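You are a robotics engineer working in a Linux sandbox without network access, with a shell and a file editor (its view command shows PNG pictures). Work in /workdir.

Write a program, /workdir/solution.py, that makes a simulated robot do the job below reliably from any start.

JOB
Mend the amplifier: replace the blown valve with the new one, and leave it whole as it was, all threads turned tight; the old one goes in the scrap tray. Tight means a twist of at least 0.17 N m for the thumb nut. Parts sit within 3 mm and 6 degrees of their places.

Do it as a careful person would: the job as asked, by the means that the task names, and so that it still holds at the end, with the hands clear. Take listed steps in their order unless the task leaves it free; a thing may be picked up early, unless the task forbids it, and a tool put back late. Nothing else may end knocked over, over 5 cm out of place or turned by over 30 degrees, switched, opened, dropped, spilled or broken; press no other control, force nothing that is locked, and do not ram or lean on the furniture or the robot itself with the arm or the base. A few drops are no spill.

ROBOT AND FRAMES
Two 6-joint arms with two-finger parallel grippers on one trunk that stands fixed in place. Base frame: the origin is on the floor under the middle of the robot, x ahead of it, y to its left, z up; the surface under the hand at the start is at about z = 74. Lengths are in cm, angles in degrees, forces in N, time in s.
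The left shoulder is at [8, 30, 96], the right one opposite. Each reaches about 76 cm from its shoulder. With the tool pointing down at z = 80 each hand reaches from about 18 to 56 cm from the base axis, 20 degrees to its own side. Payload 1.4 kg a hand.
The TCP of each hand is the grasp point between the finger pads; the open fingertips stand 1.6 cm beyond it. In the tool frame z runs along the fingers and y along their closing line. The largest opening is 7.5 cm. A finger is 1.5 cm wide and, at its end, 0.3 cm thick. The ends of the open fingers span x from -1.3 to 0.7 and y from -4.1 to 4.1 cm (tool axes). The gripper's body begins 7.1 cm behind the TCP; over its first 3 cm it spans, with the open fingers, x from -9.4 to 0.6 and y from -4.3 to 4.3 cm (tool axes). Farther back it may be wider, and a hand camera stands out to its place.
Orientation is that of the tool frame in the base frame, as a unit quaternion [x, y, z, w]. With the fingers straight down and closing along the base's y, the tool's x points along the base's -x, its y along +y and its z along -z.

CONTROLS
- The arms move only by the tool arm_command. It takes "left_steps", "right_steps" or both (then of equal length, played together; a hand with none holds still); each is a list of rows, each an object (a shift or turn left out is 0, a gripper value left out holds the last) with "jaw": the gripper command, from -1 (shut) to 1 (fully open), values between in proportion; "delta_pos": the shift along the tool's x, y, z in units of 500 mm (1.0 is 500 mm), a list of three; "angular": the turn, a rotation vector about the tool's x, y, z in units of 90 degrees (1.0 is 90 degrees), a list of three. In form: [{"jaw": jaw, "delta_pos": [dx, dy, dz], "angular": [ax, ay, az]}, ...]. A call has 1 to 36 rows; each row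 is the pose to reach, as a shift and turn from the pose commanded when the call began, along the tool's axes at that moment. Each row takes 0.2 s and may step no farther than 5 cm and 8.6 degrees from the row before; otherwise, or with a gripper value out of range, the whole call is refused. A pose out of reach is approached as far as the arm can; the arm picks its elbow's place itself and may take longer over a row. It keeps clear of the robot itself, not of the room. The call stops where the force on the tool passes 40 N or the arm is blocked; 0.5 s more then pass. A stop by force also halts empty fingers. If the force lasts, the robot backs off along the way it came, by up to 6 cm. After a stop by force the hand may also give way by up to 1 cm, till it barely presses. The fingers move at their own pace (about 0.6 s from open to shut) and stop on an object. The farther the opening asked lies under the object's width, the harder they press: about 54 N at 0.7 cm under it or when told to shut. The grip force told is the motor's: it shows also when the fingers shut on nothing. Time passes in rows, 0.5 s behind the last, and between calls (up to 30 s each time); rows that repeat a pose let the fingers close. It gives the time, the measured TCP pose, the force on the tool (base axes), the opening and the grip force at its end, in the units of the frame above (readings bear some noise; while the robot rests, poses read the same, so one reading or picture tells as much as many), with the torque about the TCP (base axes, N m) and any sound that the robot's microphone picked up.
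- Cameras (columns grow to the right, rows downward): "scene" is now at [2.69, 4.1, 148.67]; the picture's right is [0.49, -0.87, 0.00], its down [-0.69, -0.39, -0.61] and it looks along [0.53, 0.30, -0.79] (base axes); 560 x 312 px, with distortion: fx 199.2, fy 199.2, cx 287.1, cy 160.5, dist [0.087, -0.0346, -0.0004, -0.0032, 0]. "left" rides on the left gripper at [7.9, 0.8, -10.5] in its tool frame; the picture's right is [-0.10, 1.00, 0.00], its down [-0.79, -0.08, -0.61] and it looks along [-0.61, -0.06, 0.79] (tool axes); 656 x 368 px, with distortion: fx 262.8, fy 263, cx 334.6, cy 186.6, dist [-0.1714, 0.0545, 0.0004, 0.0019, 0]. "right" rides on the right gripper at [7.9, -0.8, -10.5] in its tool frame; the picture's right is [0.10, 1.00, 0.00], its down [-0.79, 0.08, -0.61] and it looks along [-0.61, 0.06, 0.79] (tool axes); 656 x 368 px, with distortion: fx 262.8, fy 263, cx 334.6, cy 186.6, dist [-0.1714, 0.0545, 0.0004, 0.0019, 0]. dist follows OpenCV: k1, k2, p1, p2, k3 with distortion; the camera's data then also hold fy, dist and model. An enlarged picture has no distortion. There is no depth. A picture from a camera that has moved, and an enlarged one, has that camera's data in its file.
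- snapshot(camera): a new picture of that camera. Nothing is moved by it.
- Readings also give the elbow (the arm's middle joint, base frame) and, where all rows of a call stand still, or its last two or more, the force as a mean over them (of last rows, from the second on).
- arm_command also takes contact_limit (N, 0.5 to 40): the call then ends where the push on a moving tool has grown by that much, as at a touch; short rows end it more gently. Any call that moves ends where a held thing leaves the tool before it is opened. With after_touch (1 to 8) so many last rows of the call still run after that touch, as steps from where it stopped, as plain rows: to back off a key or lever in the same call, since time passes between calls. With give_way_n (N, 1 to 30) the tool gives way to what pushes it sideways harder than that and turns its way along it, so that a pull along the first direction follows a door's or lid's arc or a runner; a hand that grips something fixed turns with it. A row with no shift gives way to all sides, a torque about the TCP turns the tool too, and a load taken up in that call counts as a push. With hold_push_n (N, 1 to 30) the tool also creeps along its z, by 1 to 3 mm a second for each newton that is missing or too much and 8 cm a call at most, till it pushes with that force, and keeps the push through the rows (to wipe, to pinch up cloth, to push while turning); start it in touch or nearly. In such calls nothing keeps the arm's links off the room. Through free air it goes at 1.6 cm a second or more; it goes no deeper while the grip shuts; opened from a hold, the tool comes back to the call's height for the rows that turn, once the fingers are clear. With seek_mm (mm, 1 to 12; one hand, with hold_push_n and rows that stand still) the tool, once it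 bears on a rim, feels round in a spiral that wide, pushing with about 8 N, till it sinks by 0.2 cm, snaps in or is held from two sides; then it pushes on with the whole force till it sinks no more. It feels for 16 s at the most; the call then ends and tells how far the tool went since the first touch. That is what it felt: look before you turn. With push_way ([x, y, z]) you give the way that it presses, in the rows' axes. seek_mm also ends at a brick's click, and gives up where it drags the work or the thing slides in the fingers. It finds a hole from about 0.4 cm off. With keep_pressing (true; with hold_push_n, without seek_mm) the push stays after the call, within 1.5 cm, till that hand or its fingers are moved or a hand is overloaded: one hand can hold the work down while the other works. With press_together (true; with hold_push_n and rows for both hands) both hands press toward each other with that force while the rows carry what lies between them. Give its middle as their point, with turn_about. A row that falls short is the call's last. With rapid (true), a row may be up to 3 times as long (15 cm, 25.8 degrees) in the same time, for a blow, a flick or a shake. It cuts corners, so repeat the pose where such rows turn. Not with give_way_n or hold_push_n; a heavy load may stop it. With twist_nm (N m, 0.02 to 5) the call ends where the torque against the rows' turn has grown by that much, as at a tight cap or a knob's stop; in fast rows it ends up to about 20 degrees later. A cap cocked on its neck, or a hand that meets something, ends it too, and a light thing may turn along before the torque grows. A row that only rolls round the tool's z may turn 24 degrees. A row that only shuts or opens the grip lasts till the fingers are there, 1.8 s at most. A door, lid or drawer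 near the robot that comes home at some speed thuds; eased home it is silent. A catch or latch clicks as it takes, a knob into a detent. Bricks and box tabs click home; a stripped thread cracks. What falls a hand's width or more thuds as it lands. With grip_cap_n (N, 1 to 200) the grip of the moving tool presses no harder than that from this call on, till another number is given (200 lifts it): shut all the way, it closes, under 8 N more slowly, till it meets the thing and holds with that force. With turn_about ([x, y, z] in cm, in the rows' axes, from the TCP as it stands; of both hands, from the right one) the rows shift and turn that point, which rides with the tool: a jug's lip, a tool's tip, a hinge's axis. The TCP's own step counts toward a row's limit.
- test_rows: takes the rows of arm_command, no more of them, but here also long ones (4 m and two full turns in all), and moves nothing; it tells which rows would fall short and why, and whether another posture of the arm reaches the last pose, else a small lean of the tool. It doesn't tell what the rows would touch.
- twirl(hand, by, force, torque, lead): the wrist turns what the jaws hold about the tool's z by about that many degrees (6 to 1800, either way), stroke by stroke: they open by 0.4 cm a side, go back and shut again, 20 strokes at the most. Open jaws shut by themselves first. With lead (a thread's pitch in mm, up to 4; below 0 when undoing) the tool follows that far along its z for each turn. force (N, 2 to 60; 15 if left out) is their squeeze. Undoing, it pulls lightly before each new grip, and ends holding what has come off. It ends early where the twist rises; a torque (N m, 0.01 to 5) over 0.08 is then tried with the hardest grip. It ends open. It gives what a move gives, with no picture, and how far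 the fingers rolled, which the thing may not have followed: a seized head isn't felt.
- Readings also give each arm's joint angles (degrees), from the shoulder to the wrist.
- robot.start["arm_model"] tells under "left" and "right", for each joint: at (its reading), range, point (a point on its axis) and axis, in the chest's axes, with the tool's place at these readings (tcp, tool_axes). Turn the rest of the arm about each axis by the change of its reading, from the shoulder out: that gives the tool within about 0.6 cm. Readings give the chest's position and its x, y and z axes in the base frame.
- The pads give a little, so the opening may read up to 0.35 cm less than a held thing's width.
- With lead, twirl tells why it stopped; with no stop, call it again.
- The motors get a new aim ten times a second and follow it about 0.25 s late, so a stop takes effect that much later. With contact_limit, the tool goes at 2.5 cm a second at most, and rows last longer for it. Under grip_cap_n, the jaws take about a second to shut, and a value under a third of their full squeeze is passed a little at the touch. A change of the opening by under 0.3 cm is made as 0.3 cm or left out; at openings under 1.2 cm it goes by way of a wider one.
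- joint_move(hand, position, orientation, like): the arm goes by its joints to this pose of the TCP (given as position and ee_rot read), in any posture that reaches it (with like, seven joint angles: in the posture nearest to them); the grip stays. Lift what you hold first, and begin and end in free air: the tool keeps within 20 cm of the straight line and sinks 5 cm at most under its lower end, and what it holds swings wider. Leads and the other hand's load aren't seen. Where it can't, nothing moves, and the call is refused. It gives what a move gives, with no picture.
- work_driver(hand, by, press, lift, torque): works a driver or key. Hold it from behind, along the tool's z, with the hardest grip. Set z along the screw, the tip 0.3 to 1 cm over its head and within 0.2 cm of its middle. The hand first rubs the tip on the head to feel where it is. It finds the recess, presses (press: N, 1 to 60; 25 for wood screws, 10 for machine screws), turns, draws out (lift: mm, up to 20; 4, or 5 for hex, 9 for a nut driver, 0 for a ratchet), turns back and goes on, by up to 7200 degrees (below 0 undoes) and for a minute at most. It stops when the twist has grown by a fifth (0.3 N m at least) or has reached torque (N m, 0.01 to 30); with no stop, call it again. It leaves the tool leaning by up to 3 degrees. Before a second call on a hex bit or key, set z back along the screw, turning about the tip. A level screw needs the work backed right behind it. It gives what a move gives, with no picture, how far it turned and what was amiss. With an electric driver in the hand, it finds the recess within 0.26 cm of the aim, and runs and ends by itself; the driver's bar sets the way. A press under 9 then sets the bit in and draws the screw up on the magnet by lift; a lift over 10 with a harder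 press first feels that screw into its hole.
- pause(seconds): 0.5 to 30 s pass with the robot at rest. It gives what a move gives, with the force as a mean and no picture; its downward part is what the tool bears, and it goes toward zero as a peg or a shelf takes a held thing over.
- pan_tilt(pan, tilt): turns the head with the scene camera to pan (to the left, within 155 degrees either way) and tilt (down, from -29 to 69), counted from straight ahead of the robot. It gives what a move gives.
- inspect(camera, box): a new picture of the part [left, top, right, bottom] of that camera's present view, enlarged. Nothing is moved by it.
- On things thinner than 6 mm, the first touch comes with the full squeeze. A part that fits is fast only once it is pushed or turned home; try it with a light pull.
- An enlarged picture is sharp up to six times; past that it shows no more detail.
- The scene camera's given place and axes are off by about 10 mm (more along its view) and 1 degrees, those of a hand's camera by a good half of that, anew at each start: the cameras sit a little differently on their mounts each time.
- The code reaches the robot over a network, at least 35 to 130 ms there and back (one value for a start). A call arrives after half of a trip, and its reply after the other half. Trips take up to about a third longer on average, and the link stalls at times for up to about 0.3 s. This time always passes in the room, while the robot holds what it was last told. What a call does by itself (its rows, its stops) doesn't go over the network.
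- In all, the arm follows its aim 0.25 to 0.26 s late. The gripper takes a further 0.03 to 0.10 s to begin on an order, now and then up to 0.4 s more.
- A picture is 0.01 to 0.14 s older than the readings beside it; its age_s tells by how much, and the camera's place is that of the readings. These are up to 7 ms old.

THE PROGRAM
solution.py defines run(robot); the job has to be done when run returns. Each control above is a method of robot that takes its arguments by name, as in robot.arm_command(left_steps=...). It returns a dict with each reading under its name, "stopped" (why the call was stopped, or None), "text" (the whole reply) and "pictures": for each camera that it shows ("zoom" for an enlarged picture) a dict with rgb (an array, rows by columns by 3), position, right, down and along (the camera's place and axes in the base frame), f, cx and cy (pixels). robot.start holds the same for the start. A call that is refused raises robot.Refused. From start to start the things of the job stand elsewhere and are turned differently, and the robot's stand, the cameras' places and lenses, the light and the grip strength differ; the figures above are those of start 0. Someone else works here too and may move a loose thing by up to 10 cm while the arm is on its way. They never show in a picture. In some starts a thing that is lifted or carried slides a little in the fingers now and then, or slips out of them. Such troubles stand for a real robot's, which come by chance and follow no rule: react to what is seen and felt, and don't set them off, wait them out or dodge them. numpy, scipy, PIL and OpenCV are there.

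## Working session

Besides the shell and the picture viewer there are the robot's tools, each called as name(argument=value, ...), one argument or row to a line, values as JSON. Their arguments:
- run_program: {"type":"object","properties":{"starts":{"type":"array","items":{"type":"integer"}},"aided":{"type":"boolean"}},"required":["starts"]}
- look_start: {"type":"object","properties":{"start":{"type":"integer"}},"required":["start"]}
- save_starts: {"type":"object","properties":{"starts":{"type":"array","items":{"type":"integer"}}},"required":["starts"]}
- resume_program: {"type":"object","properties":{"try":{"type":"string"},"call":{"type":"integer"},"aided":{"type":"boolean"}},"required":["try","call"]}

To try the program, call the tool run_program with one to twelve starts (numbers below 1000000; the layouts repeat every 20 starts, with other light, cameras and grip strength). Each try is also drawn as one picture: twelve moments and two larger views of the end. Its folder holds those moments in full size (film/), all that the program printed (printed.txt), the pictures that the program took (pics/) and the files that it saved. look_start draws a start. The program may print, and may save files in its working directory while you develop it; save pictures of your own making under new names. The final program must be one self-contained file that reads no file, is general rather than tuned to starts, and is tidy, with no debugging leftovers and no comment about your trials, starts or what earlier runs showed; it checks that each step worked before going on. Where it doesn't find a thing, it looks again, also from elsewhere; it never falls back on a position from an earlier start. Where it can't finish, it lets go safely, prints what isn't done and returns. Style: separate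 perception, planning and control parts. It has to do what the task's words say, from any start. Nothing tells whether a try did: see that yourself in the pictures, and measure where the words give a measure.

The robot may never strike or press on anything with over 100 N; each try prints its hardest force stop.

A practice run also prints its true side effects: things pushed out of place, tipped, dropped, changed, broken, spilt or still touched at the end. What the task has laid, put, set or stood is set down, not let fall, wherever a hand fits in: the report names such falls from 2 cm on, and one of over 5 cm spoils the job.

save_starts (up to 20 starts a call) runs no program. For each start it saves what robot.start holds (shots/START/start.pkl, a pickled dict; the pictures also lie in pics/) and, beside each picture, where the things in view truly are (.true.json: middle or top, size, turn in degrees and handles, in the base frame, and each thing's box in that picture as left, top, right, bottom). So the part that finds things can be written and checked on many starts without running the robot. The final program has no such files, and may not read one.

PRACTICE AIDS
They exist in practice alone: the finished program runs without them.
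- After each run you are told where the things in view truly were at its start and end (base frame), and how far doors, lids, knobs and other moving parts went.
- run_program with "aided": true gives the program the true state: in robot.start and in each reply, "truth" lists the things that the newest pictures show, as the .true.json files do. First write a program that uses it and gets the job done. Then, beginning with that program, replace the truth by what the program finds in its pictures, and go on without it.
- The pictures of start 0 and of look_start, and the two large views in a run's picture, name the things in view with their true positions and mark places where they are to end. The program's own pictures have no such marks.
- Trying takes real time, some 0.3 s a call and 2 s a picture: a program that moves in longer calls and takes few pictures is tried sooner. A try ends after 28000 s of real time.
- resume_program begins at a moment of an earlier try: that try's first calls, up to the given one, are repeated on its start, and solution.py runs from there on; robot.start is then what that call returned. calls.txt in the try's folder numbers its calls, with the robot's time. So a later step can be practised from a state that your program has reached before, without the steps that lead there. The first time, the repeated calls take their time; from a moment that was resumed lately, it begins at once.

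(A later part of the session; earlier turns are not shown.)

```bash
cd /workdir/dev; cat p6_world.py
```

```text
# =============================================================================
# Perception: the things of the job and where they are
# =============================================================================

PINCH = np.array([-0.1, 0.0, 0.9])


def standing(period):
    """The ways to stand for a thing that looks the same after turning by `period`."""
    return turn_z(np.arange(0, period, 15.0))


def lying(middle, height, tilt):
    """The ways to lie for a round thing, with its middle over the origin."""
    return standing(360) @ shift(0, 0, height) @ turn_y(tilt) @ shift(0, 0, -middle)


def fit_outline(view, likeness, solids, poses, reach, loyalty=0.0):
    """Slide a small body level, by `reach` at most, till pixels of its colour fill its outline and no more.

    Of several poses, the first is kept unless another has more support by `loyalty`.
    """
    cell, half, middle = 0.06, 3.3, apply(poses[0], bounding_ball(solids)[0])
    pattern, ground = (view.project(table_grid(middle, size, cell, middle[2]))[0] for size in (half, half + reach))
    seen, fits = sample(likeness, ground), []
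    for pose in poses:
        outline = view.outline(pose, solids)
        inside = sample(outline, pattern) > 0.5
        ring = ndimage.binary_dilation(inside, iterations=7) & ~inside
        template = inside / max(inside.sum(), 1) - ring / max(ring.sum(), 1)
        scores = cv2.matchTemplate(seen, np.float32(template), cv2.TM_CCORR)
        slide = cell * (np.array(np.unravel_index(scores.argmax(), scores.shape)) - len(scores) // 2)
        fits.append(Fit(shift(*slide, 0) @ pose, support=scores.max(), amount=np.sqrt(outline.sum())))
    return max(fits, key=lambda fit: fit.support + loyalty * (fit is fits[0]))


def face_shades(view, pose, radii):
    """Brightness along circles on the face of a nut that a view shows, and how squarely it shows the top."""
    facing, angles = unit(apply(inverse(pose), view.pose[:3, 3]))[2], np.linspace(0, 2 * np.pi, 48, endpoint=False)
    x, y = np.outer(radii, np.cos(angles)), np.outer(radii, np.sin(angles))
    pixels, depth = view.project(apply(pose, np.dstack([x, y, 0 * x + NUT_HEIGHT * (facing > 0)])))
    return np.log(view.colours(pixels, round(max(0.7, 0.02 * view.f / depth.mean()), 1)).mean(-1) + 20), facing


def hole_contrast(view, pose):
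    """How well the rim of a nut's hole shows where a pose has it."""
    (inner, outer, face), _ = face_shades(view, pose, (0.24, 0.44, 0.6))
    return np.median(np.abs(inner - outer) - np.abs(outer - face))


def right_way_round(view, pose):
    """A nut's pose, turned over if need be. The face that shows is plain unless it bears the collar."""
    over, radii = shift(0, 0, NUT_HEIGHT + COLLAR) @ turn_y(180), np.linspace(0.42, 0.98, 15)
    facing = face_shades(view, pose, radii)[1]
    if abs(facing) < 0.42:
        return pose
    top_shown = pose if facing > 0 else pose @ over
    shade = face_shades(view, top_shown, radii)[0]
    roughness = np.abs(shade[4:] + shade[:-4] - 2 * shade[2:-2]).max(0).mean()
    return top_shown if roughness < 0.15 else top_shown @ over


class Thing:
    """A thing of the job. It stands at `offset` from its carrier, or else in the base frame.

    `seat` is its place on the amplifier, `grasp` the number of its latest grasp among those of its
    `handling`, and `bias` the error, in the tool's frame, of its fit when it is in a hand. A fit
    with more support than `sure` leaves no doubt.
    """

    def __init__(self, name, solids, attitudes, seat=None, bulk=None, sure=0.62):
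        self.name, self.solids, self.attitudes, self.seat, self.sure = name, solids, attitudes, seat, sure
        self.bulk, self.balls = bulk or solids, cover(solids)
        self.slopes = np.unique(np.rint(angle_between(attitudes[:, :3, 2], UP)))
        self.known, self.carrier, self.offset = False, None, None
        self.handling, self.grasp, self.bias = None, None, np.eye(4)

    @property
    def pose(self):
        return self.offset if self.carrier is None else self.carrier.pose @ self.offset

    def middle(self, pose=None):
        return apply(self.pose if pose is None else pose, bounding_ball(self.solids)[0])

    def bottom(self, pose):
        return apply(pose, corners_of(self.solids))[:, 2].min()

    def floor(self, pose):
        """The height of what bears it."""
        return self.bottom(pose) if self.bottom(pose) > TABLE + 1.5 else TABLE

    def ways_to_rest(self):
        """Its attitudes, in groups of the same slope."""
        return [self.attitudes[np.abs(angle_between(self.attitudes[:, :3, 2], UP) - slope) < 1] for slope in self.slopes]

    def stands_on_table(self):
        return self.known and self.pose[2, 2] > 0.9 and self.floor(self.pose) == TABLE

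    def shown_in(self, view):
        return view.without_glare() if self.solids is NUT else view

    def put(self, pose, carrier=None):
        self.known, self.carrier = True, carrier
        self.offset = pose if carrier is None else inverse(carrier.pose) @ pose

    def come_to_rest(self):
        """Tip into the nearest of the ways to rest on a table."""
        axis, middle = self.pose[:3, 2], self.middle()
        tips = self.slopes - angle_between(axis, UP)
        tip = turn(np.radians(tips[np.abs(tips).argmin()]) * unit(np.cross(UP, axis)))
        self.put(shift(middle) @ tip @ shift(-middle) @ self.pose)

    def lose(self):
        self.put(self.pose)
        self.known = False


class World:
    """What is believed about the table, and how pictures correct it."""

    def __init__(self, calibration, arms):
        self.calibration, self.arms, self.table = calibration, arms, TableMap()
        self.uncluttered = self.table.explained
        valve_seat, valve_attitudes = shift(0, 0, DECK + 0.1), lying(4, 1.5, 92)
        nut_attitudes = np.vstack([standing(1), lying(0.7, NUT_RADIUS, 90), [shift(0, 0, NUT_HEIGHT) @ turn_y(180)]])
        self.chassis = Thing("amplifier", CHASSIS, standing(360))
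        self.nuts = [Thing("thumb nut", NUT, nut_attitudes, shift(x, 0, DECK + CAGE_HEIGHT)) for x in (-STUD_X, STUD_X)]
        self.cage = Thing("guard cage", CAGE, standing(180), shift(0, 0, DECK), CAGE_BULK)
        self.bar = Thing("keeper bar", BAR, standing(180), shift(0, 0, DECK + SHIELD_HEIGHT), sure=0.7)
        self.shield = Thing("valve shield", SHIELD, np.vstack([standing(1), lying(4.4, 2.04, 90)]), shift(0, 0, DECK))
        self.old_valve = Thing("blown valve", valve_solids("brown"), valve_attitudes, valve_seat, sure=0.73)
        self.new_valve = Thing("new valve", valve_solids("black"), valve_attitudes, valve_seat, sure=0.73)
        self.tray = Thing("scrap tray", TRAY, standing(180), bulk=TRAY_BULK)
        self.stand = Thing("valve stand", STAND, standing(180))
        self.covers = [*self.nuts, self.cage, self.bar, self.shield]
        self.things = [self.chassis, *self.covers, self.old_valve, self.new_valve, self.tray, self.stand]
        self.chassis.carrier, self.chassis.offset = calibration, np.eye(4)
        for part in (*self.covers, self.old_valve):
            part.carrier, part.offset = self.chassis, part.seat

    def load(self, arm):
        return next((thing for thing in self.things if thing.carrier is arm), None)

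    def fitted(self, part):
        return part.carrier is self.chassis

    def present(self):
        return [thing for thing in self.things if (self.chassis if self.fitted(thing) else thing).known]

    def shape(self, thing):
        """A thing's solids with those of the parts fitted to it."""
        return thing.solids + [solid.shifted(part.offset[:3, 3])
                               for part in self.things if part.carrier is thing for solid in part.solids]

    def arm_body(self, arm):
        return np.eye(4), [Balls(*arm_balls(arm.hand, arm.true_joints, arm.opening))]

    def own_bodies(self, view):
        """The robot as a view shows it."""
        return [(np.eye(4), TRUNK)] + [(arm.pose, finger_solids(arm.opening)) if hand == view.camera
                                       else self.arm_body(arm) for hand, arm in self.arms.items()]

    def surroundings(self, view, thing):
        return self.own_bodies(view) + [(other.pose, other.solids) for other in self.present()
                                        if other is not thing and other.carrier is not thing]

    def map_table(self, view):
        colour, self.table = self.table.colour_in(view), TableMap()
        resting = [(thing.pose, thing.solids) for thing in self.present()]
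        self.table.update(view, colour, resting, self.own_bodies(view))
        self.uncluttered = self.uncluttered | self.table.explained

    def fit_fingers(self, view, before=None):
        """Fit the fingers in their own camera's view, going on from an earlier fit."""
        view.pose = CAMERA_MOUNT[view.camera]
        pose, doubt = np.eye(4), spread(view.pose, (0.4, 0.4, 0.7), 0.4)
        if before:
            pose, doubt = before.pose, 2 * before.covariance + 0.003 * doubt
        return fit_body([view], pose, finger_solids(self.arms[view.camera].opening), doubt, spacing=4)

    def observe_amplifier(self, view):
        """Learn from a picture of the amplifier. Returns False if it is not to be seen where it should be."""
        calibration, shape, others = self.calibration, self.shape(self.chassis), self.surroundings(view, self.chassis)
        calibration.loosen_amplifier(0.02, 0.05)
        doubt = 2 * calibration.amplifier_doubt(view) + spread(view.pose, 0.1, 0.3)
        fit = fit_body([view], calibration.amplifier, shape, doubt, others)
        if fit.support < 0.8:
            again = fit_body([view], fit.pose, shape, doubt / 4, others)
            fit = again if again.support > fit.support + 0.05 else fit
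        if fit.support < 0.6 or fit.amount < 40 or calibration.surprise(view, fit)[2] > 6.5:
            return False
        calibration.learn(view, fit)
        view.pose = calibration.true_camera(view.camera, view.reported, view.joints)
        return True

    def relearn_arm(self, view):
        """Learn an arm's errors afresh, if its camera's picture shows the amplifier."""
        before = self.calibration.covariance.copy()
        self.calibration.loosen_arm(view.camera)
        if self.observe_amplifier(view):
            return True
        self.calibration.covariance = before
        return False

    def brassiness(self, view, nut):
        """How much each pixel looks like the brass of a nut, with the other nut left out."""
        rgb = view.without_glare().blurred(1.0) / self.table.colour_in(view)
        brass = np.clip(5 * (rgb[..., 1] - rgb[..., 2]) / (rgb[..., 1] + rgb[..., 2] + 0.1) - 0.5, 0, 1)
        for other in self.present():
            if other in self.nuts and other is not nut:
                brass[view.outline(other.pose, [Cylinder(0, 0, NUT_RADIUS + 0.15, 0, NUT_HEIGHT + 0.1, "brass")])] = 0
        return brass

    def fit_resting(self, view, thing, guess, distance, angle):
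        """Fit a thing that may have slid and turned on the table by about so much."""
        if thing in self.nuts and guess[2, 2] < 0.9:
            middle = thing.middle(guess)
            poses = shift(middle) @ turn_z(angle * np.r_[0:7, -6:0]) @ shift(-middle) @ guess
            return fit_outline(view, self.brassiness(view, thing), NUT, poses, 3 * distance, loyalty=0.02)
        freedom = spread(shift(thing.middle(guess)), (distance, distance, 0.05), (0.3, 0.3, angle))
        fit = fit_body([thing.shown_in(view)], guess, self.shape(thing), self.calibration.camera_doubt(view) + freedom,
                       self.surroundings(view, thing), spacing=5)
        if thing is not self.chassis:
            # The distance told by its size is about as doubtful as the height of the table.
            ray, sunk = thing.middle(fit.pose) - view.pose[:3, 3], thing.floor(guess) - thing.bottom(fit.pose)
            fit.pose = shift(0.4 * sunk * ray[2] * ray / (ray @ ray)) @ fit.pose
        return fit

    def fit_gripped(self, view, thing, distance, angle):
        """Fit a thing that may have slid and swung between the fingers by about so much."""
        tool = self.arms[view.camera].pose
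        freedom = spread(tool @ shift(PINCH), (distance, 0.04, distance), (0.4, angle, 0.4))
        bias = tool @ thing.bias @ inverse(tool)
        fit = fit_body([thing.shown_in(view)], bias @ thing.pose, thing.solids, freedom,
                       self.surroundings(view, thing), spacing=5)
        fit.pose = inverse(bias) @ fit.pose
        return fit

    def fit_seated(self, view, part):
        """Fit a part that should be sitting on its seat."""
        pose = self.chassis.pose @ part.seat
        freedom = spread(shift(part.middle(pose)), (0.12, 0.12, 0.5), (1.5, 1.5, 1.5))
        return fit_body([view], pose, part.solids, freedom, self.surroundings(view, part), spacing=5)

    def tray_is_filled(self, view):
        """Whether something covers a part of the tray's floor."""
        x, y = combinations(np.linspace(-5.5, 5.5, 34), np.linspace(-4, 4, 25))
        pixels, depth = view.project(apply(self.tray.pose, np.column_stack([x, y, 0 * x + TRAY_FLOOR])))
        seen = view.contains(pixels) & (view.cast(pixels, self.own_bodies(view))[0] > depth)
        return (warmth(view.colours(pixels[None])[0][seen]) > -0.08).sum() > 20

    def resting_points(self, view, pixel):
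        """Where the middle of a nut that shows at a pixel can be: over the table, or on top of something."""
        points = [view.on_plane(pixel, TABLE + 0.7)]
        for thing in self.present():
            for solid in thing.bulk:
                point = view.on_plane(pixel, apply(thing.pose, solid.corners)[:, 2].max() + 0.7)
                if solid.distance(apply(inverse(thing.pose), [point - 0.7 * UP]))[0] < 0.2:
                    points.append(point)
        return [point for point in points if self.table.lookup(self.uncluttered & (self.table.inland > 0), point, False)]

    def nut_guesses(self, view, nut):
        """Places where a view shows a bit of brass that belongs to nothing else."""
        brass = self.brassiness(view, nut) > 0.8
        stats, pixels = cv2.connectedComponentsWithStats(brass.astype(np.uint8))[2:]
        pixels, sizes = pixels[1:], np.sqrt(stats[1:, cv2.CC_STAT_AREA]) / view.f
        hidden_from, found = view.cast(pixels, self.surroundings(view, nut))[0], []
        for pixel, size, limit in zip(pixels[sizes > 0.005], sizes[sizes > 0.005], hidden_from[sizes > 0.005]):
            for point in self.resting_points(view, pixel):
                depth = view.project(point)[1]
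                if depth < limit and 0.6 < size * depth < 3.4:
                    doubt = 0.1 * np.linalg.norm(point - nut.middle()) + abs(size * depth - 2)
                    found.append((doubt, shift(point - 0.7 * UP)))
        return [pose for _, pose in sorted(found, key=lambda hit: hit[0])[:4]]

    def guesses(self, view, thing):
        """Where in a view a lost thing may be, the likeliest first."""
        if thing in self.nuts:
            return self.nut_guesses(view, thing)
        found = scan(view, self.table, self.shape(thing), thing.attitudes, self.surroundings(view, thing), 4)
        if thing is not self.chassis and thing.offset is not None:
            found.sort(key=lambda hit: 0.003 * np.linalg.norm(thing.middle(hit[1]) - thing.middle()) - hit[0])
        return [pose for score, pose in found if score > 0.1]

    def recognise_nut(self, view, nut, guess, radius):
        brass, floor, fits = self.brassiness(view, nut), nut.floor(guess), []
        found = fit_outline(view, brass, NUT, shift(*nut.middle(guess)[:2], floor) @ nut.attitudes, radius)
        for attitudes in nut.ways_to_rest() if found.support > 0.5 else ():
            poses = shift(*nut.middle(found.pose)[:2], floor) @ np.concatenate([attitudes, turn_z(7.5) @ attitudes])
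            pose = right_way_round(view, fit_outline(view, brass, NUT, poses, 1.2).pose)
            fits.append(fit_outline(view, brass, NUT, [raised(pose, floor - nut.bottom(pose))], 0.6))
        best = max(fits, key=lambda fit: fit.support + np.clip(hole_contrast(view, fit.pose), 0, 0.2), default=found)
        return best.pose if best.support > 0.6 else None

    def recognise(self, view, thing, guess, radius):
        """The pose of a thing that a view shows within `radius` of a guess, if it does."""
        if thing in self.nuts:
            return self.recognise_nut(view, thing, guess, radius)
        near = guess[:3, 3] if thing is self.chassis else thing.middle(guess)
        others, fits = self.surroundings(view, thing), []
        for attitudes in thing.ways_to_rest():
            count = 2 if attitudes[0, 2, 2] < 0.7 else 1
            found = search(view, self.table, self.shape(thing), attitudes, near, radius, others, count)
            fits += [self.fit_resting(view, thing, guess, 0.8, 8) for score, guess in found if score > 0.15]
        best = max(fits, key=lambda fit: fit.support, default=None)
        return best.pose if best and best.support > thing.sure else None
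```

```bash
cd /workdir/dev; sed -n 1,420p p8_skills.py
```

```text
# =============================================================================
# Control: moving about and looking
# =============================================================================

def required(plan, purpose):
    if plan is None:
        raise Trouble(f"found no way to {purpose}")
    return plan


class Lookout:
    """Moves the arms through free air and keeps the world up to date from pictures."""

    def __init__(self, rig):
        self.rig, self.arms, self.calibration = rig, rig.arms, rig.calibration
        self.world = World(rig.calibration, rig.arms)
        self.planner = Planner(self.world)

    def travel(self, arm, goal, opening=None, room=2.4):
        path = self.planner.route(arm, goal, max(arm.opening, opening or 0), room)
        arm.droop = np.zeros(6)
        arm.follow(required(path, f"move the {arm.hand} hand there"), step=2.4 if self.world.load(arm) else 4.8,
                   opening=opening)

    def rest(self, arm, room=3.5):
        if gap(arm.pose, self.planner.rest_pose(arm.hand))[0] > 4:
            self.travel(arm, self.planner.rest_pose(arm.hand), room=room)

    def rest_arms(self):
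        for arm in self.arms.values():
            self.rest(arm)

    def engage(self, hand):
        """A hand's arm, with the other arm out of its way."""
        self.rest(self.arms[other_hand(hand)])
        return self.arms[hand]

    def picture_of(self, camera, thing, pose=None, margin=8):
        corners = corners_of(self.world.shape(thing))
        return self.rig.picture(camera, apply(thing.pose if pose is None else pose, corners), margin)

    def measure_mount(self, arm):
        """Find where a hand's camera sits from how it sees the fingers at different openings."""
        fit, good = None, 0
        for opening in (7.5, 3.0, 5.0, 4.0):
            if abs(arm.opening - opening) > 0.3:
                arm.play([arm.aim] * 2, opening)
            view = self.rig.picture(arm.hand, apply(arm.pose, [(1, -6, -4), (1, 6, -4), (0, 0, 3)]))
            latest = self.world.fit_fingers(view, fit)
            if latest.support > 0.6:
                fit, good = latest, good + 1
            if good == 2:
                break
        if fit:
            self.calibration.mount[arm.hand] = inverse(fit.pose) @ CAMERA_MOUNT[arm.hand]

    def calibrate(self, arm):
        """Learn an arm's errors by looking at the amplifier from several sides."""
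        target, good = apply(self.world.chassis.pose, (0, 2, 11)), 0
        for tool in self.planner.viewpoints(arm.hand, target, (24, 30, 37, 45), 6, 6):
            self.travel(arm, tool, Arm.OPEN, room=5.5)
            view = self.picture_of(arm.hand, self.world.chassis)
            if self.world.observe_amplifier(view):
                good += 1
            elif self.world.relearn_arm(view):
                good = 1
            if good == 3:
                return
        if not good:
            raise Trouble(f"the {arm.hand} hand's camera does not find the amplifier")

    def sight_amplifier(self, camera):
        return self.world.observe_amplifier(self.picture_of(camera, self.world.chassis))

    def need_amplifier(self, arm):
        """Look at the amplifier from a hand, and from the head if that fails."""
        view = self.picture_of(arm.hand, self.world.chassis)
        if not self.world.observe_amplifier(view):
            if not self.sight_amplifier("scene"):
                raise Trouble("the amplifier is not where it was")
            self.world.relearn_arm(view)

    def sight(self, thing, *cameras):
        """Correct the place of a thing on the table, or look for it if someone has moved it."""
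        likely = None
        for camera in cameras:
            fit = self.world.fit_resting(self.picture_of(camera, thing, margin=25), thing, thing.pose, 0.6, 4)
            if fit.amount > 25 and fit.support > thing.sure:
                thing.put(fit.pose)
                return
            if fit.amount > 25 and fit.support > 0.52 and np.linalg.norm(thing.middle(fit.pose) - thing.middle()) < 1.2:
                likely = fit
        thing.lose()
        self.find_in(self.rig.picture(cameras[0]), thing)
        if likely and not thing.known:
            thing.put(likely.pose)
        if not thing.known:
            raise Trouble(f"the {thing.name} is not where it was")

    def seems_moved(self, camera, thing):
        """Whether a picture speaks against the place of a thing on the table."""
        fit = self.world.fit_resting(self.picture_of(camera, thing, margin=25), thing, thing.pose, 0.6, 4)
        return fit.amount > 25 and (fit.support < 0.45 or np.linalg.norm(thing.middle(fit.pose) - thing.middle()) > 0.6)

    def sight_load(self, arm, thing):
        """Correct where a thing sits in the hand."""
        view = self.picture_of(arm.hand, thing, margin=25)
        fit = self.world.fit_gripped(view, thing, 0.25, 2.5)
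        if fit.support < 0.75:
            wide = self.world.fit_gripped(view, thing, 0.8, 12)
            fit = wide if wide.support > fit.support + 0.1 else fit
        if fit.support > 0.5:
            thing.put(fit.pose, arm)

    def nearest_free_arms(self, target):
        arms = [arm for arm in self.arms.values() if self.world.load(arm) is None]
        return sorted(arms, key=lambda arm: np.linalg.norm(target - arm_base(arm.hand)))

    def hand_views(self, target, distances, room, count):
        """Bring a camera to some places from which it sees a point. Yields its hand at each."""
        places = ((arm, tool) for arm in self.nearest_free_arms(target)
                  for tool in self.planner.viewpoints(arm.hand, target, distances, room, min(count, 2)))
        for arm, tool in itertools.islice(places, count):
            self.travel(self.engage(arm.hand), tool, Arm.OPEN, room=room - 0.8)
            yield arm.hand

    def outlooks(self):
        """Views of the table: from the head, then from the hands, around the amplifier first."""
        yield self.rig.overview(0.0)
        self.rest_arms()
        for pan in (25.0, -25.0):
            yield self.rig.overview(pan)
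        if self.world.chassis.known:
            around = apply(self.world.chassis.pose, [(0, 14, 0), (-15, 4, 0), (15, 4, 0)])
            for target in [*around, *np.column_stack(combinations((40, 65), (0, 25, -25), TABLE))]:
                for hand in self.hand_views(target, (32, 38, 45), 5, 1):
                    yield self.rig.picture(hand)

    def find_near(self, camera, thing, guess):
        """Find out whether, and how, a thing lies near a pose."""
        view, amplifier = self.picture_of(camera, thing, guess, margin=14), thing is self.world.chassis
        pose = self.world.recognise(view, thing, guess, 2.5)
        thing.known = False
        if pose is not None and amplifier:
            self.calibration.place_amplifier(pose)
            thing.known = self.world.observe_amplifier(view)
        elif pose is not None:
            thing.put(pose)
            if len(thing.slopes) > 1 and np.linalg.norm(thing.middle() - view.pose[:3, 3]) > 36:
                self.look_closely(thing)

    def look_closely(self, thing):
        """Check with a hand's camera on a small thing that was made out from afar."""
        for hand in self.hand_views(thing.middle(), (20, 25, 31), 3.2, 3):
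            self.find_near(hand, thing, thing.pose)
            if thing.known:
                return
        thing.lose()

    def find_in(self, view, thing):
        """Look at the likeliest places in a view for a lost thing."""
        for guess in self.world.guesses(view, thing):
            self.find_near(view.camera, thing, guess)
            if thing.known:
                return

    def survey(self, needed, optional=()):
        """Find the things that are lost, and map the table."""
        for number, view in enumerate(self.outlooks()):
            if number == 0 and self.world.chassis.known:
                self.world.chassis.known = self.sight_amplifier("scene")
            for thing in [*needed, *optional] if number == 0 else needed:
                if not thing.known:
                    self.find_in(self.rig.place_view(view), thing)
            if all(thing.known for thing in needed):
                self.rest_arms()
                self.world.map_table(self.rig.overview(0.0))
                return
        raise Trouble("cannot find the " + " and the ".join(thing.name for thing in needed if not thing.known))

    def locate(self, thing):
        """See to it that a loose thing is known, and lies level with what bears it."""
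        if thing.carrier is None:
            if not thing.known:
                self.survey([self.world.chassis, thing])
            thing.put(raised(thing.pose, thing.floor(thing.pose) - thing.bottom(thing.pose)))


# =============================================================================
# Control: handling the parts
# =============================================================================

class Fitting:
    """A gripped part on its way down to its seat. `aside` and heights count from that seat."""

    def __init__(self, arm, chassis, part, pose):
        self.arm, self.chassis, self.part, self.handling = arm, chassis, part, part.handling
        self.seat = inverse(chassis.pose) @ pose
        self.aside, self.guided = np.zeros(2), False

    def tool(self, height, offset=(0, 0), spin=0.0):
        return (self.chassis.pose @ shift(*(self.aside + offset), height) @ self.seat @ turn_z(spin)
                @ inverse(self.part.offset))

    def place(self):
        x, y, height = (inverse(self.chassis.pose) @ self.part.pose)[:3, 3] - self.seat[:3, 3]
        return np.array([x, y]), height

    def go(self, height, step):
        """Aim for a height. Returns whether the part gets down to it."""
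        self.arm.move(self.tool(height), step=step, rest=1)
        return self.place()[1] < height + 0.6

    def line_up(self, height):
        """Come to a height from above, so that the joints trail as they will farther down."""
        for _ in range(3):
            self.go(height + (0.5 if self.guided else 1.3), 0.7)
            if self.guided:
                return
            if self.go(height, 0.45):
                self.arm.trim(self.tool(height), 0.6)
            if np.linalg.norm(self.place()[0] - self.aside) < self.handling.capture:
                return

    def wiggle(self, height, size):
        """Slide the part to and fro across its place while it bears down lightly."""
        angles = np.radians(144 * np.arange(10))
        tools = [self.tool(height, size * np.array([np.cos(a), np.sin(a)]), 3 * size * (n % 3 - 1))
                 for n, a in enumerate(angles)] + [self.tool(height)]
        self.arm.play([self.arm.aim_for(tool) for tool in tools for _ in range(2)])

    def lower(self, goal, enough):
        """Go down in short steps toward a height, till the part is below `enough`."""
        search, misses, height = HoleSearch(self.aside, self.handling.capture), 0, self.place()[1]
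        while True:
            start, height = self.place()[0], max(height - 1.4, goal)
            free = self.go(height, 0.35 if misses or height < 1.5 else 0.7)
            at, reached = self.place()
            if not self.guided and (free and goal > 0.5 or reached > self.handling.lift - 1.5):
                self.arm.trim(self.tool(height), 0.6)
                free = True
            if not free and enough < reached < self.handling.slides and misses % 2 == 0:
                self.wiggle(reached - 0.7, min(0.7, 0.35 + 0.1 * misses))
                (at, sunk), self.guided = self.place(), True
                if sunk < reached - 0.35:
                    self.aside, height = at, sunk
                    continue
            if reached < enough and height < goal + 0.6:
                break
            if not free:
                misses += 1
                if misses > 18:
                    raise Trouble(f"the {self.part.name} does not go on")
                search.missed(start, at)
                self.aside, height = search.best(), reached + 0.4
                self.line_up(height)
        if misses:
            self.aside, self.guided = at, True


class Hands(Lookout):
    """Grasps, carries, sets down and mates parts."""

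    def aim_from_above(self, arm, thing, grasp, planned):
        """Look at a thing from over it. Returns the tool's pose for a grasp, unless that is far from the plan."""
        tool = thing.pose @ grasp
        for _ in range(2):
            before, hover = tool, arm.pose
            if self.world.fitted(thing):
                self.need_amplifier(arm)
            else:
                self.sight(thing, arm.hand)
            tool = thing.pose @ grasp
            if ((np.array(gap(planned, tool)) > (1.6, 7)).any() or gap(hover, arm.pose)[0] > 2
                    or self.calibration.margin(arm.hand, tool) < 1.5):
                return None
            if gap(before, tool)[0] < 0.5:
                break
            arm.move(backed_off(tool, HOVER - 1), step=1)
        return tool

    def pinch(self, arm, thing, planned, opening):
        """Close a hand on a thing at a tool pose. Returns False if that has to be planned anew."""
        grasp = inverse(thing.pose) @ planned
        self.travel(self.engage(arm.hand), backed_off(planned, HOVER), opening)
        for trusted in (self.world.fitted(thing), True):
            tool = self.aim_from_above(arm, thing, grasp, planned)
            if tool is None:
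                return False
            arm.move(backed_off(tool, 2.5), step=1.2)
            arm.settle(backed_off(tool, 2.5), PINCH, 0.2, 1.5, tries=2)
            if trusted or not self.seems_moved(arm.hand, thing):
                break
            arm.move(backed_off(tool, HOVER), step=1.2)
        arm.move(tool, step=0.8)
        if gap(arm.pose, tool)[0] > 0.9:
            raise Trouble(f"something keeps the fingers from the {thing.name}")
        arm.settle(tool, PINCH, 0.1, 1.0, tries=3)
        arm.close(thing.handling.force)
        return True

    def grasp(self, thing, hold, pose):
        """Take hold of a thing, at a pose that differs from its own by a spin at most."""
        arm, handling = self.arms[hold.hand], thing.handling
        tool = pose @ handling.grasps[hold.grasp]
        thing.put(pose, thing.carrier)
        if not self.pinch(arm, thing, tool, self.planner.opening(arm.hand, thing, tool)):
            return False
        if not arm.grips(handling.width):
            raise Trouble(f"the fingers missed the {thing.name}")
        thing.grasp = hold.grasp
        return True

    def rescue(self, thing):
        """Take a thing just as it lies, or as it sits in the hand, and leave it handier."""
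        rescue, pose = required(self.planner.rescue(thing), f"get at the {thing.name}")
        arm = self.arms[rescue.hand]
        if thing.carrier is None:
            if not self.pinch(arm, thing, rescue.tool, rescue.opening):
                return
            if not arm.grips(thing.handling.width + 0.3, 0.8):
                raise Trouble(f"the fingers missed the {thing.name}")
            thing.put(arm.pose @ inverse(rescue.grasp), arm)
            thing.grasp, thing.bias, arm.droop = None, np.eye(4), np.zeros(6)
            arm.move(raised(arm.pose, HOVER), step=0.6)
        self.travel(arm, raised(pose @ inverse(thing.offset), HOVER))
        self.sight_load(arm, thing)
        self.set_down(arm, thing, raised(pose, TABLE + 0.3 - thing.bottom(pose)))
        if len(thing.slopes) > 1:
            self.look_closely(thing)
        if not thing.known:
            raise Trouble(f"the {thing.name} has rolled away")

    def learn_bias(self, arm, part):
        """A gripped part on its seat is at a known place, which shows how its fit errs."""
        part.bias = np.eye(4)
        if self.sight_amplifier(arm.hand):
            fit = self.world.fit_gripped(self.picture_of(arm.hand, part, margin=25), part, 0.25, 2.5)
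            if fit.support > 0.6 and np.linalg.norm(part.middle(fit.pose) - part.middle()) < 0.6:
                part.bias = inverse(arm.pose) @ fit.pose @ inverse(part.pose) @ arm.pose

    def take_over(self, arm, thing, pose=None):
        """Note that a thing now rides with a hand, whose pads have centred and squared it."""
        grasp = shift(-PINCH) @ inverse(thing.handling.grasps[thing.grasp])
        slip = shift(-PINCH) @ inverse(arm.pose) @ (thing.pose if pose is None else pose) @ inverse(grasp)
        x, _, z, _, swing, _ = to_twist(slip)
        thing.put(arm.pose @ shift(PINCH) @ from_twist([x, 0, z, 0, swing, 0]) @ grasp, arm)

    def lift(self, arm, thing):
        """Take a gripped thing straight up off the table or the amplifier."""
        handling, tool = thing.handling, arm.pose
        height = handling.lift if self.world.fitted(thing) else HOVER
        arm.droop = np.zeros(6)
        if self.world.fitted(thing) and handling.snaps:
            for rise in (1.2, 2.0, 2.8, 3.6):
                arm.move(raised(tool, rise), step=0.4, rest=1)
                if arm.pose[2, 3] > tool[2, 3] + 0.4 + 0.3 * rise:
                    break
            else:
                arm.relax()
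                raise Trouble(f"the {thing.name} does not come out")
        self.take_over(arm, thing, arm.pose @ inverse(tool) @ thing.pose)
        arm.move(raised(tool, max(2.0, arm.pose[2, 3] - tool[2, 3])), step=0.6)
        arm.move(raised(tool, height), step=1.2)
        arm.settle(raised(tool, height), PINCH, 0.8, 5, tries=1)
        if not arm.grips(handling.width) or arm.pose[2, 3] < tool[2, 3] + height - 1.5:
            raise Trouble(f"the {thing.name} did not come along")

    def hand_over(self, valve, giving, taking):
        giver, taker = self.arms[giving.hand], self.arms[taking.hand]
        grasp, back = VALVE_HANDLING.grasps[taking.grasp], shift(0, 0, -HandOvers.BACK)
        self.sight_load(giver, valve)
        pose, spin = required(self.planner.hand_over(valve, giving, taking), f"pass the {valve.name} across")
        self.travel(giver, pose @ inverse(valve.offset))
        self.travel(taker, valve.pose @ spin @ grasp @ back, VALVE_HANDLING.opening + 0.4)
        view = self.picture_of(taker.hand, valve, margin=30)
        doubt = self.calibration.camera_doubt(view) + spread(shift(valve.middle()), 0.35, 2)
        fit = fit_body([view], valve.pose, valve.solids, doubt, self.world.surroundings(view, valve), spacing=5)
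        pose = (fit.pose if fit.support > 0.6 else valve.pose) @ spin
        taker.move(pose @ grasp @ shift(0, 0, -3), step=1.2)
        taker.settle(pose @ grasp @ shift(0, 0, -3), PINCH, 0.15, 1.5, tries=2)
        taker.move(pose @ grasp, step=0.8)
        taker.settle(pose @ grasp, PINCH, 0.12, 1.5, tries=2)
        taker.close(VALVE_HANDLING.force)
        if not taker.grips(VALVE_HANDLING.width):
            raise Trouble(f"the {taker.hand} hand missed the {valve.name}")
        valve.grasp, valve.bias = taking.grasp, np.eye(4)
        self.take_over(taker, valve, pose)
        giver.open(VALVE_HANDLING.opening)
        giver.move(giver.pose @ back, step=1.2)
        if not taker.grips(VALVE_HANDLING.width):
            raise Trouble(f"the {valve.name} slipped")

    def bring(self, thing, place, liked=None):
        """Get a thing into a hand that can put it at a place. Returns that arm and the pose."""
        for _ in range(12):
            self.locate(thing)
            usual = thing.carrier not in self.arms.values() or thing.grasp is not None
            plan = self.planner.transfer(thing, place(), liked=liked) if usual else None
            if plan is None and not self.world.fitted(thing):
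                self.rescue(thing)
                continue
            arm = self.arms[required(plan, f"move the {thing.name}").holds[0].hand]
            if thing.carrier is arm and len(plan.holds) == 1:
                return self.engage(arm.hand), plan.end
            if thing.carrier is arm:
                self.hand_over(thing, *plan.holds[:2])
            elif self.grasp(thing, plan.holds[0], plan.start):
                if self.world.fitted(thing):
                    self.learn_bias(arm, thing)
                self.lift(arm, thing)
        raise Trouble(f"cannot get the {thing.name} in hand")

    def release(self, arm, thing, carrier=None):
        """Let go of a thing where it stands and raise the hand clear of it."""
        arm.relax()
        thing.put(thing.pose, carrier)
        arm.open(thing.handling.opening)
```

```bash
cd /workdir/dev; sed -n 421,810p p8_skills.py
```

```text
        arm.move(backed_off(arm.pose, HOVER), step=1.2)

    def set_down(self, arm, thing, pose):
        """Lower a thing from just above its place till it is borne, and let go."""
        tool = pose @ inverse(thing.offset)
        arm.move(raised(tool, 1.2), step=1.2)
        lag = arm.pose[2, 3] - tool[2, 3] - 1.2
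        if lag > 0.9:
            raise Trouble(f"something lies where the {thing.name} was to go")
        for depth in (0.55, 1.1, 1.7, 2.3):
            arm.move(raised(tool, -depth - lag), step=0.4, rest=1)
            if arm.pose[2, 3] - tool[2, 3] + depth > 0.35:
                self.release(arm, thing)
                thing.come_to_rest()
                return
        raise Trouble(f"nothing bears the {thing.name}")

    def mate(self, arm, part, pose, bottom=0.0):
        """Feel a part down onto its seat, or to `bottom` above it. The hand keeps its grip."""
        handling, fitting = part.handling, Fitting(arm, self.world.chassis, part, pose)
        self.travel(arm, fitting.tool(handling.lift))
        self.need_amplifier(arm)
        self.sight_load(arm, part)
        arm.move(fitting.tool(handling.lift), step=1)
        for catch, following in zip((None, *handling.catches), (*handling.catches, None)):
            if following is None:
                fitting.lower(bottom - 0.6, (bottom + catch) / 2)
                break
            fitting.lower(following + 0.4, following + 1.0)
            if not fitting.guided and (catch is None or catch - following > 5):
                self.sight_amplifier(arm.hand)
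                fitting.line_up(following + 0.4)
        if handling.slides:
            fitting.wiggle(bottom - 0.6, 0.3)
        arm.relax()
        part.put(self.world.chassis.pose @ shift(0, 0, bottom) @ fitting.seat, self.world.chassis)

    def press_home(self, arm, part):
        """Push a gripped part down till it snaps in, or at least withstands a light pull."""
        tool, foot, self.rig.sounds = arm.pose, part.pose[:3, 3], ""
        arm.close(40)
        for force in (12, 21, 27, 32, 36):
            arm.push(tool, foot, force)
            if "snap" in self.rig.sounds:
                break
        arm.push(tool, foot, 0)
        if "snap" not in self.rig.sounds:
            tool = arm.pose
            arm.push(tool, foot, -5)
            risen = arm.pose[2, 3] - tool[2, 3]
            arm.push(tool, foot, 3)
            if risen > 0.3:
                raise Trouble(f"the {part.name} did not snap in")

    def check_seated(self, arm, part):
        """See that a part sits on its seat."""
        self.need_amplifier(arm)
        fit = self.world.fit_seated(self.picture_of(arm.hand, part, margin=20), part)
        off = np.linalg.norm(part.middle(fit.pose) - part.middle(self.world.chassis.pose @ part.seat))
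        if fit.support < 0.5 or off > 0.6:
            part.lose()
            raise Trouble(f"the {part.name} does not sit right")


# =============================================================================
# Control: turning a thumb nut
# =============================================================================

class Wrench:
    """A hand at a thumb nut. Spins count counter-clockwise, in the nut's seat frame."""

    PITCH, FREE = 0.1, 0.6
    FIRM, TIGHT = 200, 0.3

    def __init__(self, arm, chassis, nut, grasp, low, high):
        self.arm, self.chassis, self.nut = arm, chassis, nut
        self.handling = nut.handling
        self.grasp, self.low, self.high = self.handling.grasps[grasp], low, high
        self.middle = self.spin = (low + high) / 2
        self.height = 0.0

    def nut_pose(self, spin=None):
        return self.chassis.pose @ self.nut.seat @ shift(0, 0, self.height) @ turn_z(self.spin if spin is None else spin)

    def tool(self):
        return self.nut_pose() @ self.grasp

    def advance(self, spin, threaded):
        self.height = np.clip(self.height + threaded * self.PITCH * (spin - self.spin) / 360, 0, self.FREE)
        self.spin = spin

    def sweep(self, end, threaded, pull=0.0, step=24):
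        """Motor poses for a turn to a spin, following the thread or not."""
        aims, count = [], max(1, int(np.ceil(abs(end - self.spin) / step)))
        for spin in np.linspace(self.spin, end, count + 1)[1:]:
            self.advance(spin, threaded)
            aims.append(self.arm.aim_for(raised(self.tool(), pull)))
        return aims

    def wind_back(self, spin):
        """Open the fingers and turn them to a spin."""
        self.arm.open(self.handling.opening - 0.1)
        self.arm.droop /= 2
        self.arm.play(self.sweep(spin, False), rapid=True)
        self.arm.settle(self.tool(), PINCH, 0.15, 3.0, tries=1)
        self.arm.settle(self.tool(), PINCH, 0.4, 5.0, tries=3)

    def stroke(self, end, force, pull=0.0, step=24, **options):
        """Grip the nut and turn it toward a spin. Returns the number of turns, and whether it got there."""
        arm, start = self.arm, self.spin
        aims = [arm.aim] * 2 + self.sweep(end, True, pull, step)
        free = arm.play(aims, 0, rapid=True, grip_cap_n=force, **options)
        if not free:
            x_axis = (inverse(self.nut_pose((start + end) / 2)) @ arm.pose @ inverse(self.grasp))[:3, 0]
            self.advance((start + end) / 2 + bearing(x_axis), True)
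        self.nut.put(self.nut_pose(), self.chassis)
        if not arm.grips(self.handling.width):
            raise Trouble("the fingers lost the thumb nut")
        return abs(self.spin - start) / 360, free

    def comes_off(self):
        """Pull lightly, and take the nut away if it follows."""
        self.arm.move(raised(self.tool(), 2.0), step=0.5, rest=1)
        if self.arm.pose[2, 3] < self.tool()[2, 3] + 0.9:
            self.arm.move(raised(self.tool(), 0.2), step=0.5)
            return False
        self.arm.play(self.sweep(self.middle, False, pull=2.2), rapid=True)
        self.arm.move(raised(self.tool(), HOVER), step=1.2)
        self.nut.put(self.arm.pose @ inverse(self.grasp), self.arm)
        return True

    def is_tight(self):
        """Whether a short, slow turn from a fresh and firm grip meets the twist of a tight nut."""
        self.wind_back(min(self.middle + 36, self.high))
        self.arm.play(self.sweep(self.spin - 6, False))
        self.arm.close(self.FIRM)
        return not self.stroke(max(self.spin - 60, self.low), self.FIRM, step=6, twist_nm=self.TIGHT)[1]


# =============================================================================
# The job
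# =============================================================================

@dataclass
class Step:
    """An action on a thing. The job goes on after a step that is not vital has failed."""

    label: str
    action: object
    thing: Thing = None
    vital: bool = True


class Repair(Hands):
    """The steps of the job. Each goes on from whatever state its thing is in."""

    def __init__(self, rig):
        super().__init__(rig)
        self.holds = {}

    def steps(self):
        world = self.world
        yield Step("finding the parts", self.prepare)
        for part in world.covers:
            yield Step(f"taking off the {part.name}", self.take_off, part)
            yield Step(f"picking up the {part.name}", self.stand_up, part, vital=False)
        for nut in world.nuts:
            yield Step("picking up the thumb nut", self.stand_up, nut, vital=False)
        yield Step("scrapping the blown valve", self.scrap, world.old_valve)
        for part in (world.new_valve, world.shield, world.bar, world.cage):
            yield Step(f"fitting the {part.name}", self.fit_part, part)
        for nut in sorted(world.nuts[::-1], key=lambda one: not one.known):
            yield Step("tightening a thumb nut", self.fit_nut, nut)
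        yield Step("checking the amplifier", self.finish)

    def wake(self):
        """Raise the hands from wherever they start, and move them out of the head's view."""
        for arm in self.arms.values():
            rises = np.arange(0, 12.1, 2)
            arm.move(raised(arm.pose, rises[self.calibration.margin(arm.hand, raised(arm.pose, rises)) > 0].max(initial=0)))
            self.measure_mount(arm)
            self.rest(arm)

    def prepare(self, _):
        world = self.world
        self.wake()
        self.survey([world.chassis])
        for arm in self.arms.values():
            self.calibrate(self.engage(arm.hand))
        self.rest_arms()
        self.survey([world.chassis, world.tray, world.new_valve], [world.stand])
        self.planner.choose_cage_handling()
        self.planner.allot_spots()

    def wrench_for(self, nut, hold=None):
        hold, low, high = required(self.planner.strokes(nut, hold), "turn the thumb nut")
        wrench = Wrench(self.arms[hold.hand], self.world.chassis, nut, hold.grasp, low, high)
        if self.world.fitted(nut):
            wrench.height = nut.offset[2, 3] - nut.seat[2, 3]
            if not any(self.grasp(nut, hold, wrench.nut_pose()) for _ in range(2)):
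                raise Trouble("the amplifier has moved")
        return wrench

    def unscrew(self, nut):
        wrench = self.wrench_for(nut)
        arm, turns = wrench.arm, wrench.height / wrench.PITCH
        if turns == 0:
            self.learn_bias(arm, nut)
        for count in itertools.count():
            if count:
                wrench.wind_back(wrench.low)
            if count % 5 == 1:
                self.sight_amplifier(arm.hand)
            last = turns + (wrench.high - wrench.spin) / 360 > 5.7
            turns += wrench.stroke(wrench.high, wrench.FIRM if count < 2 else 30, pull=0.7 * last)[0]
            if last and wrench.comes_off():
                return
            if turns > 12:
                raise Trouble("the thumb nut does not come off")

    def take_off(self, part):
        if part.carrier is None:
            return
        if part in self.world.nuts and self.world.fitted(part):
            self.unscrew(part)
        if part not in self.planner.spots or self.planner.transfer(part, self.planner.spot(part)) is None:
            self.planner.allot_spots()
        arm, pose = self.bring(part, lambda: required(self.planner.spot(part), f"put the {part.name} aside"))
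        self.holds[part] = Hold(arm.hand, part.grasp)
        self.travel(arm, raised(pose @ inverse(part.offset), HOVER))
        self.sight_load(arm, part)
        self.set_down(arm, part, pose)
        self.sight(part, arm.hand)

    def stand_up(self, part):
        """See to it that a part that may have fallen stands upright on the table."""
        for _ in range(7):
            self.locate(part)
            if part.carrier is None and part.stands_on_table():
                return
            self.rescue(part)
        raise Trouble(f"the {part.name} does not stand up")

    def scrap(self, valve):
        tray = self.world.tray
        self.locate(tray)
        for _ in range(3):
            arm, pose = self.bring(valve, self.planner.in_tray)
            in_tray, before = inverse(tray.pose) @ pose, tray.pose
            self.travel(arm, raised(pose @ inverse(valve.offset), HOVER))
            self.sight_load(arm, valve)
            self.sight(tray, arm.hand, "scene")
            if (np.array(gap(before, tray.pose)) < (1.5, 8)).all():
                break
        else:
            raise Trouble("the scrap tray does not stay in its place")
        self.set_down(arm, valve, tray.pose @ in_tray)
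        self.rest(arm)
        if not self.world.tray_is_filled(self.picture_of("scene", tray)):
            valve.lose()
            raise Trouble("the blown valve is not in the tray")
        self.world.things.remove(valve)

    def fit_part(self, part):
        handling, arm = part.handling, None
        if not self.world.fitted(part):
            place = self.planner.socket if part is self.world.new_valve else lambda: self.planner.seat(part)
            arm, pose = self.bring(part, place, self.holds.get(part))
            self.mate(arm, part, pose)
            if handling.snaps and angle_between(arm.pose[:3, 2], -UP) > 33:
                self.release(arm, part, self.world.chassis)
                arm = None
        if handling.snaps:
            while arm is None:
                hold, pose = required(self.planner.pressing(part), f"press the {part.name} home")
                arm = self.arms[hold.hand] if self.grasp(part, hold, pose) else None
            self.press_home(arm, part)
        if arm:
            self.release(arm, part, self.world.chassis)
            self.check_seated(arm, part)

    def screw_down(self, wrench):
        """Turn a nut till it is tight. Returns False if it jams early or never gets there."""
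        left = wrench.height / wrench.PITCH - wrench.stroke(wrench.low, 15, pull=-0.25, twist_nm=0.3)[0]
        for count in range(70):
            wrench.wind_back(wrench.high)
            if count % 5 == 0:
                self.sight_amplifier(wrench.arm.hand)
            turns, free = wrench.stroke(wrench.low, 30, pull=-0.25, twist_nm=0.15)
            left -= turns
            if not free and all(wrench.is_tight() for _ in range(3)):
                return left < 2
            if left < -5:
                break
        return False

    def fit_nut(self, nut):
        if self.world.fitted(nut):
            wrench = self.wrench_for(nut)
        else:
            arm, _ = self.bring(nut, lambda: self.planner.seat(nut), self.holds.get(nut))
            wrench = self.wrench_for(nut, Hold(arm.hand, nut.grasp))
            self.mate(arm, nut, wrench.nut_pose(), wrench.FREE)
            wrench.height = wrench.FREE
        tight = self.screw_down(wrench)
        self.release(wrench.arm, nut, self.world.chassis)
        if not tight:
            self.unscrew(nut)
            raise Trouble("the thumb nut did not run down its thread")
        nut.offset = nut.seat

    def finish(self, _):
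        self.rest_arms()
        self.rig.overview(0.0)
        if not self.sight_amplifier("scene"):
            raise Trouble("the amplifier does not look as it did")

    def back_off(self):
        """Note what has slipped, open the hands that carry nothing, and get them into free air."""
        for arm in self.arms.values():
            thing = self.world.load(arm)
            if thing and not arm.grips(thing.handling.width, 1.1):
                thing.lose()
            if self.world.load(arm) is None and arm.reading("gripper_force") > 4:
                with suppress(Trouble):
                    arm.relax()
                arm.open(min(Arm.OPEN, max(arm.opening + 1.3, 3.5)))
        for arm in sorted(self.arms.values(), key=lambda one: self.world.load(one) is not None):
            arm.move(self.planner.way_out(arm), step=1.0)
            if self.world.load(arm) is None:
                self.rest(arm)

    def recover(self, thing):
        """After a trouble, look at everything afresh."""
        self.back_off()
        world = self.world
        if thing and not thing.known and thing.seat is not None and world.chassis.known:
            self.rig.overview(0.0)
            seat = world.chassis.pose @ thing.seat
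            if np.linalg.norm((thing.pose - seat)[:2, 3]) < 2:
                if world.fit_seated(self.picture_of("scene", thing, seat), thing).support > 0.7:
                    thing.put(seat, world.chassis)
        lost = [one for one in world.things if not one.known and one.carrier is None and one is not world.stand]
        self.survey([world.chassis], lost)
        self.planner.choose_cage_handling()
        self.planner.spots.clear()

    def give_up(self):
        """Put down what is in the hands, if there is a way, and move them clear."""
        for action in (self.back_off, self.put_down, self.back_off):
            try:
                action()
            except Trouble as trouble:
                print(f"While letting go: {trouble}.")

    def put_down(self):
        for arm in self.arms.values():
            thing = self.world.load(arm)
            if thing in self.world.covers:
                self.take_off(thing)
            elif thing:
                self.scrap(thing)

    def attempt(self, step):
        for count in range(6 if step.vital else 3):
            try:
                if count:
                    self.recover(step.thing)
                step.action(step.thing)
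                return True
            except Trouble as trouble:
                print(f"While {step.label}: {trouble}.")
        self.give_up()
        return False

    def run(self):
        """Returns the labels of the steps that are not done."""
        steps = self.steps()
        for step in steps:
            if not self.attempt(step) and step.vital:
                return [one.label for one in (step, *steps) if one.vital]
        return []


def run(robot):
    undone = Repair(Rig(robot)).run()
    print("Not done: " + "; ".join(undone) + "." if undone else "The amplifier is mended.")
```

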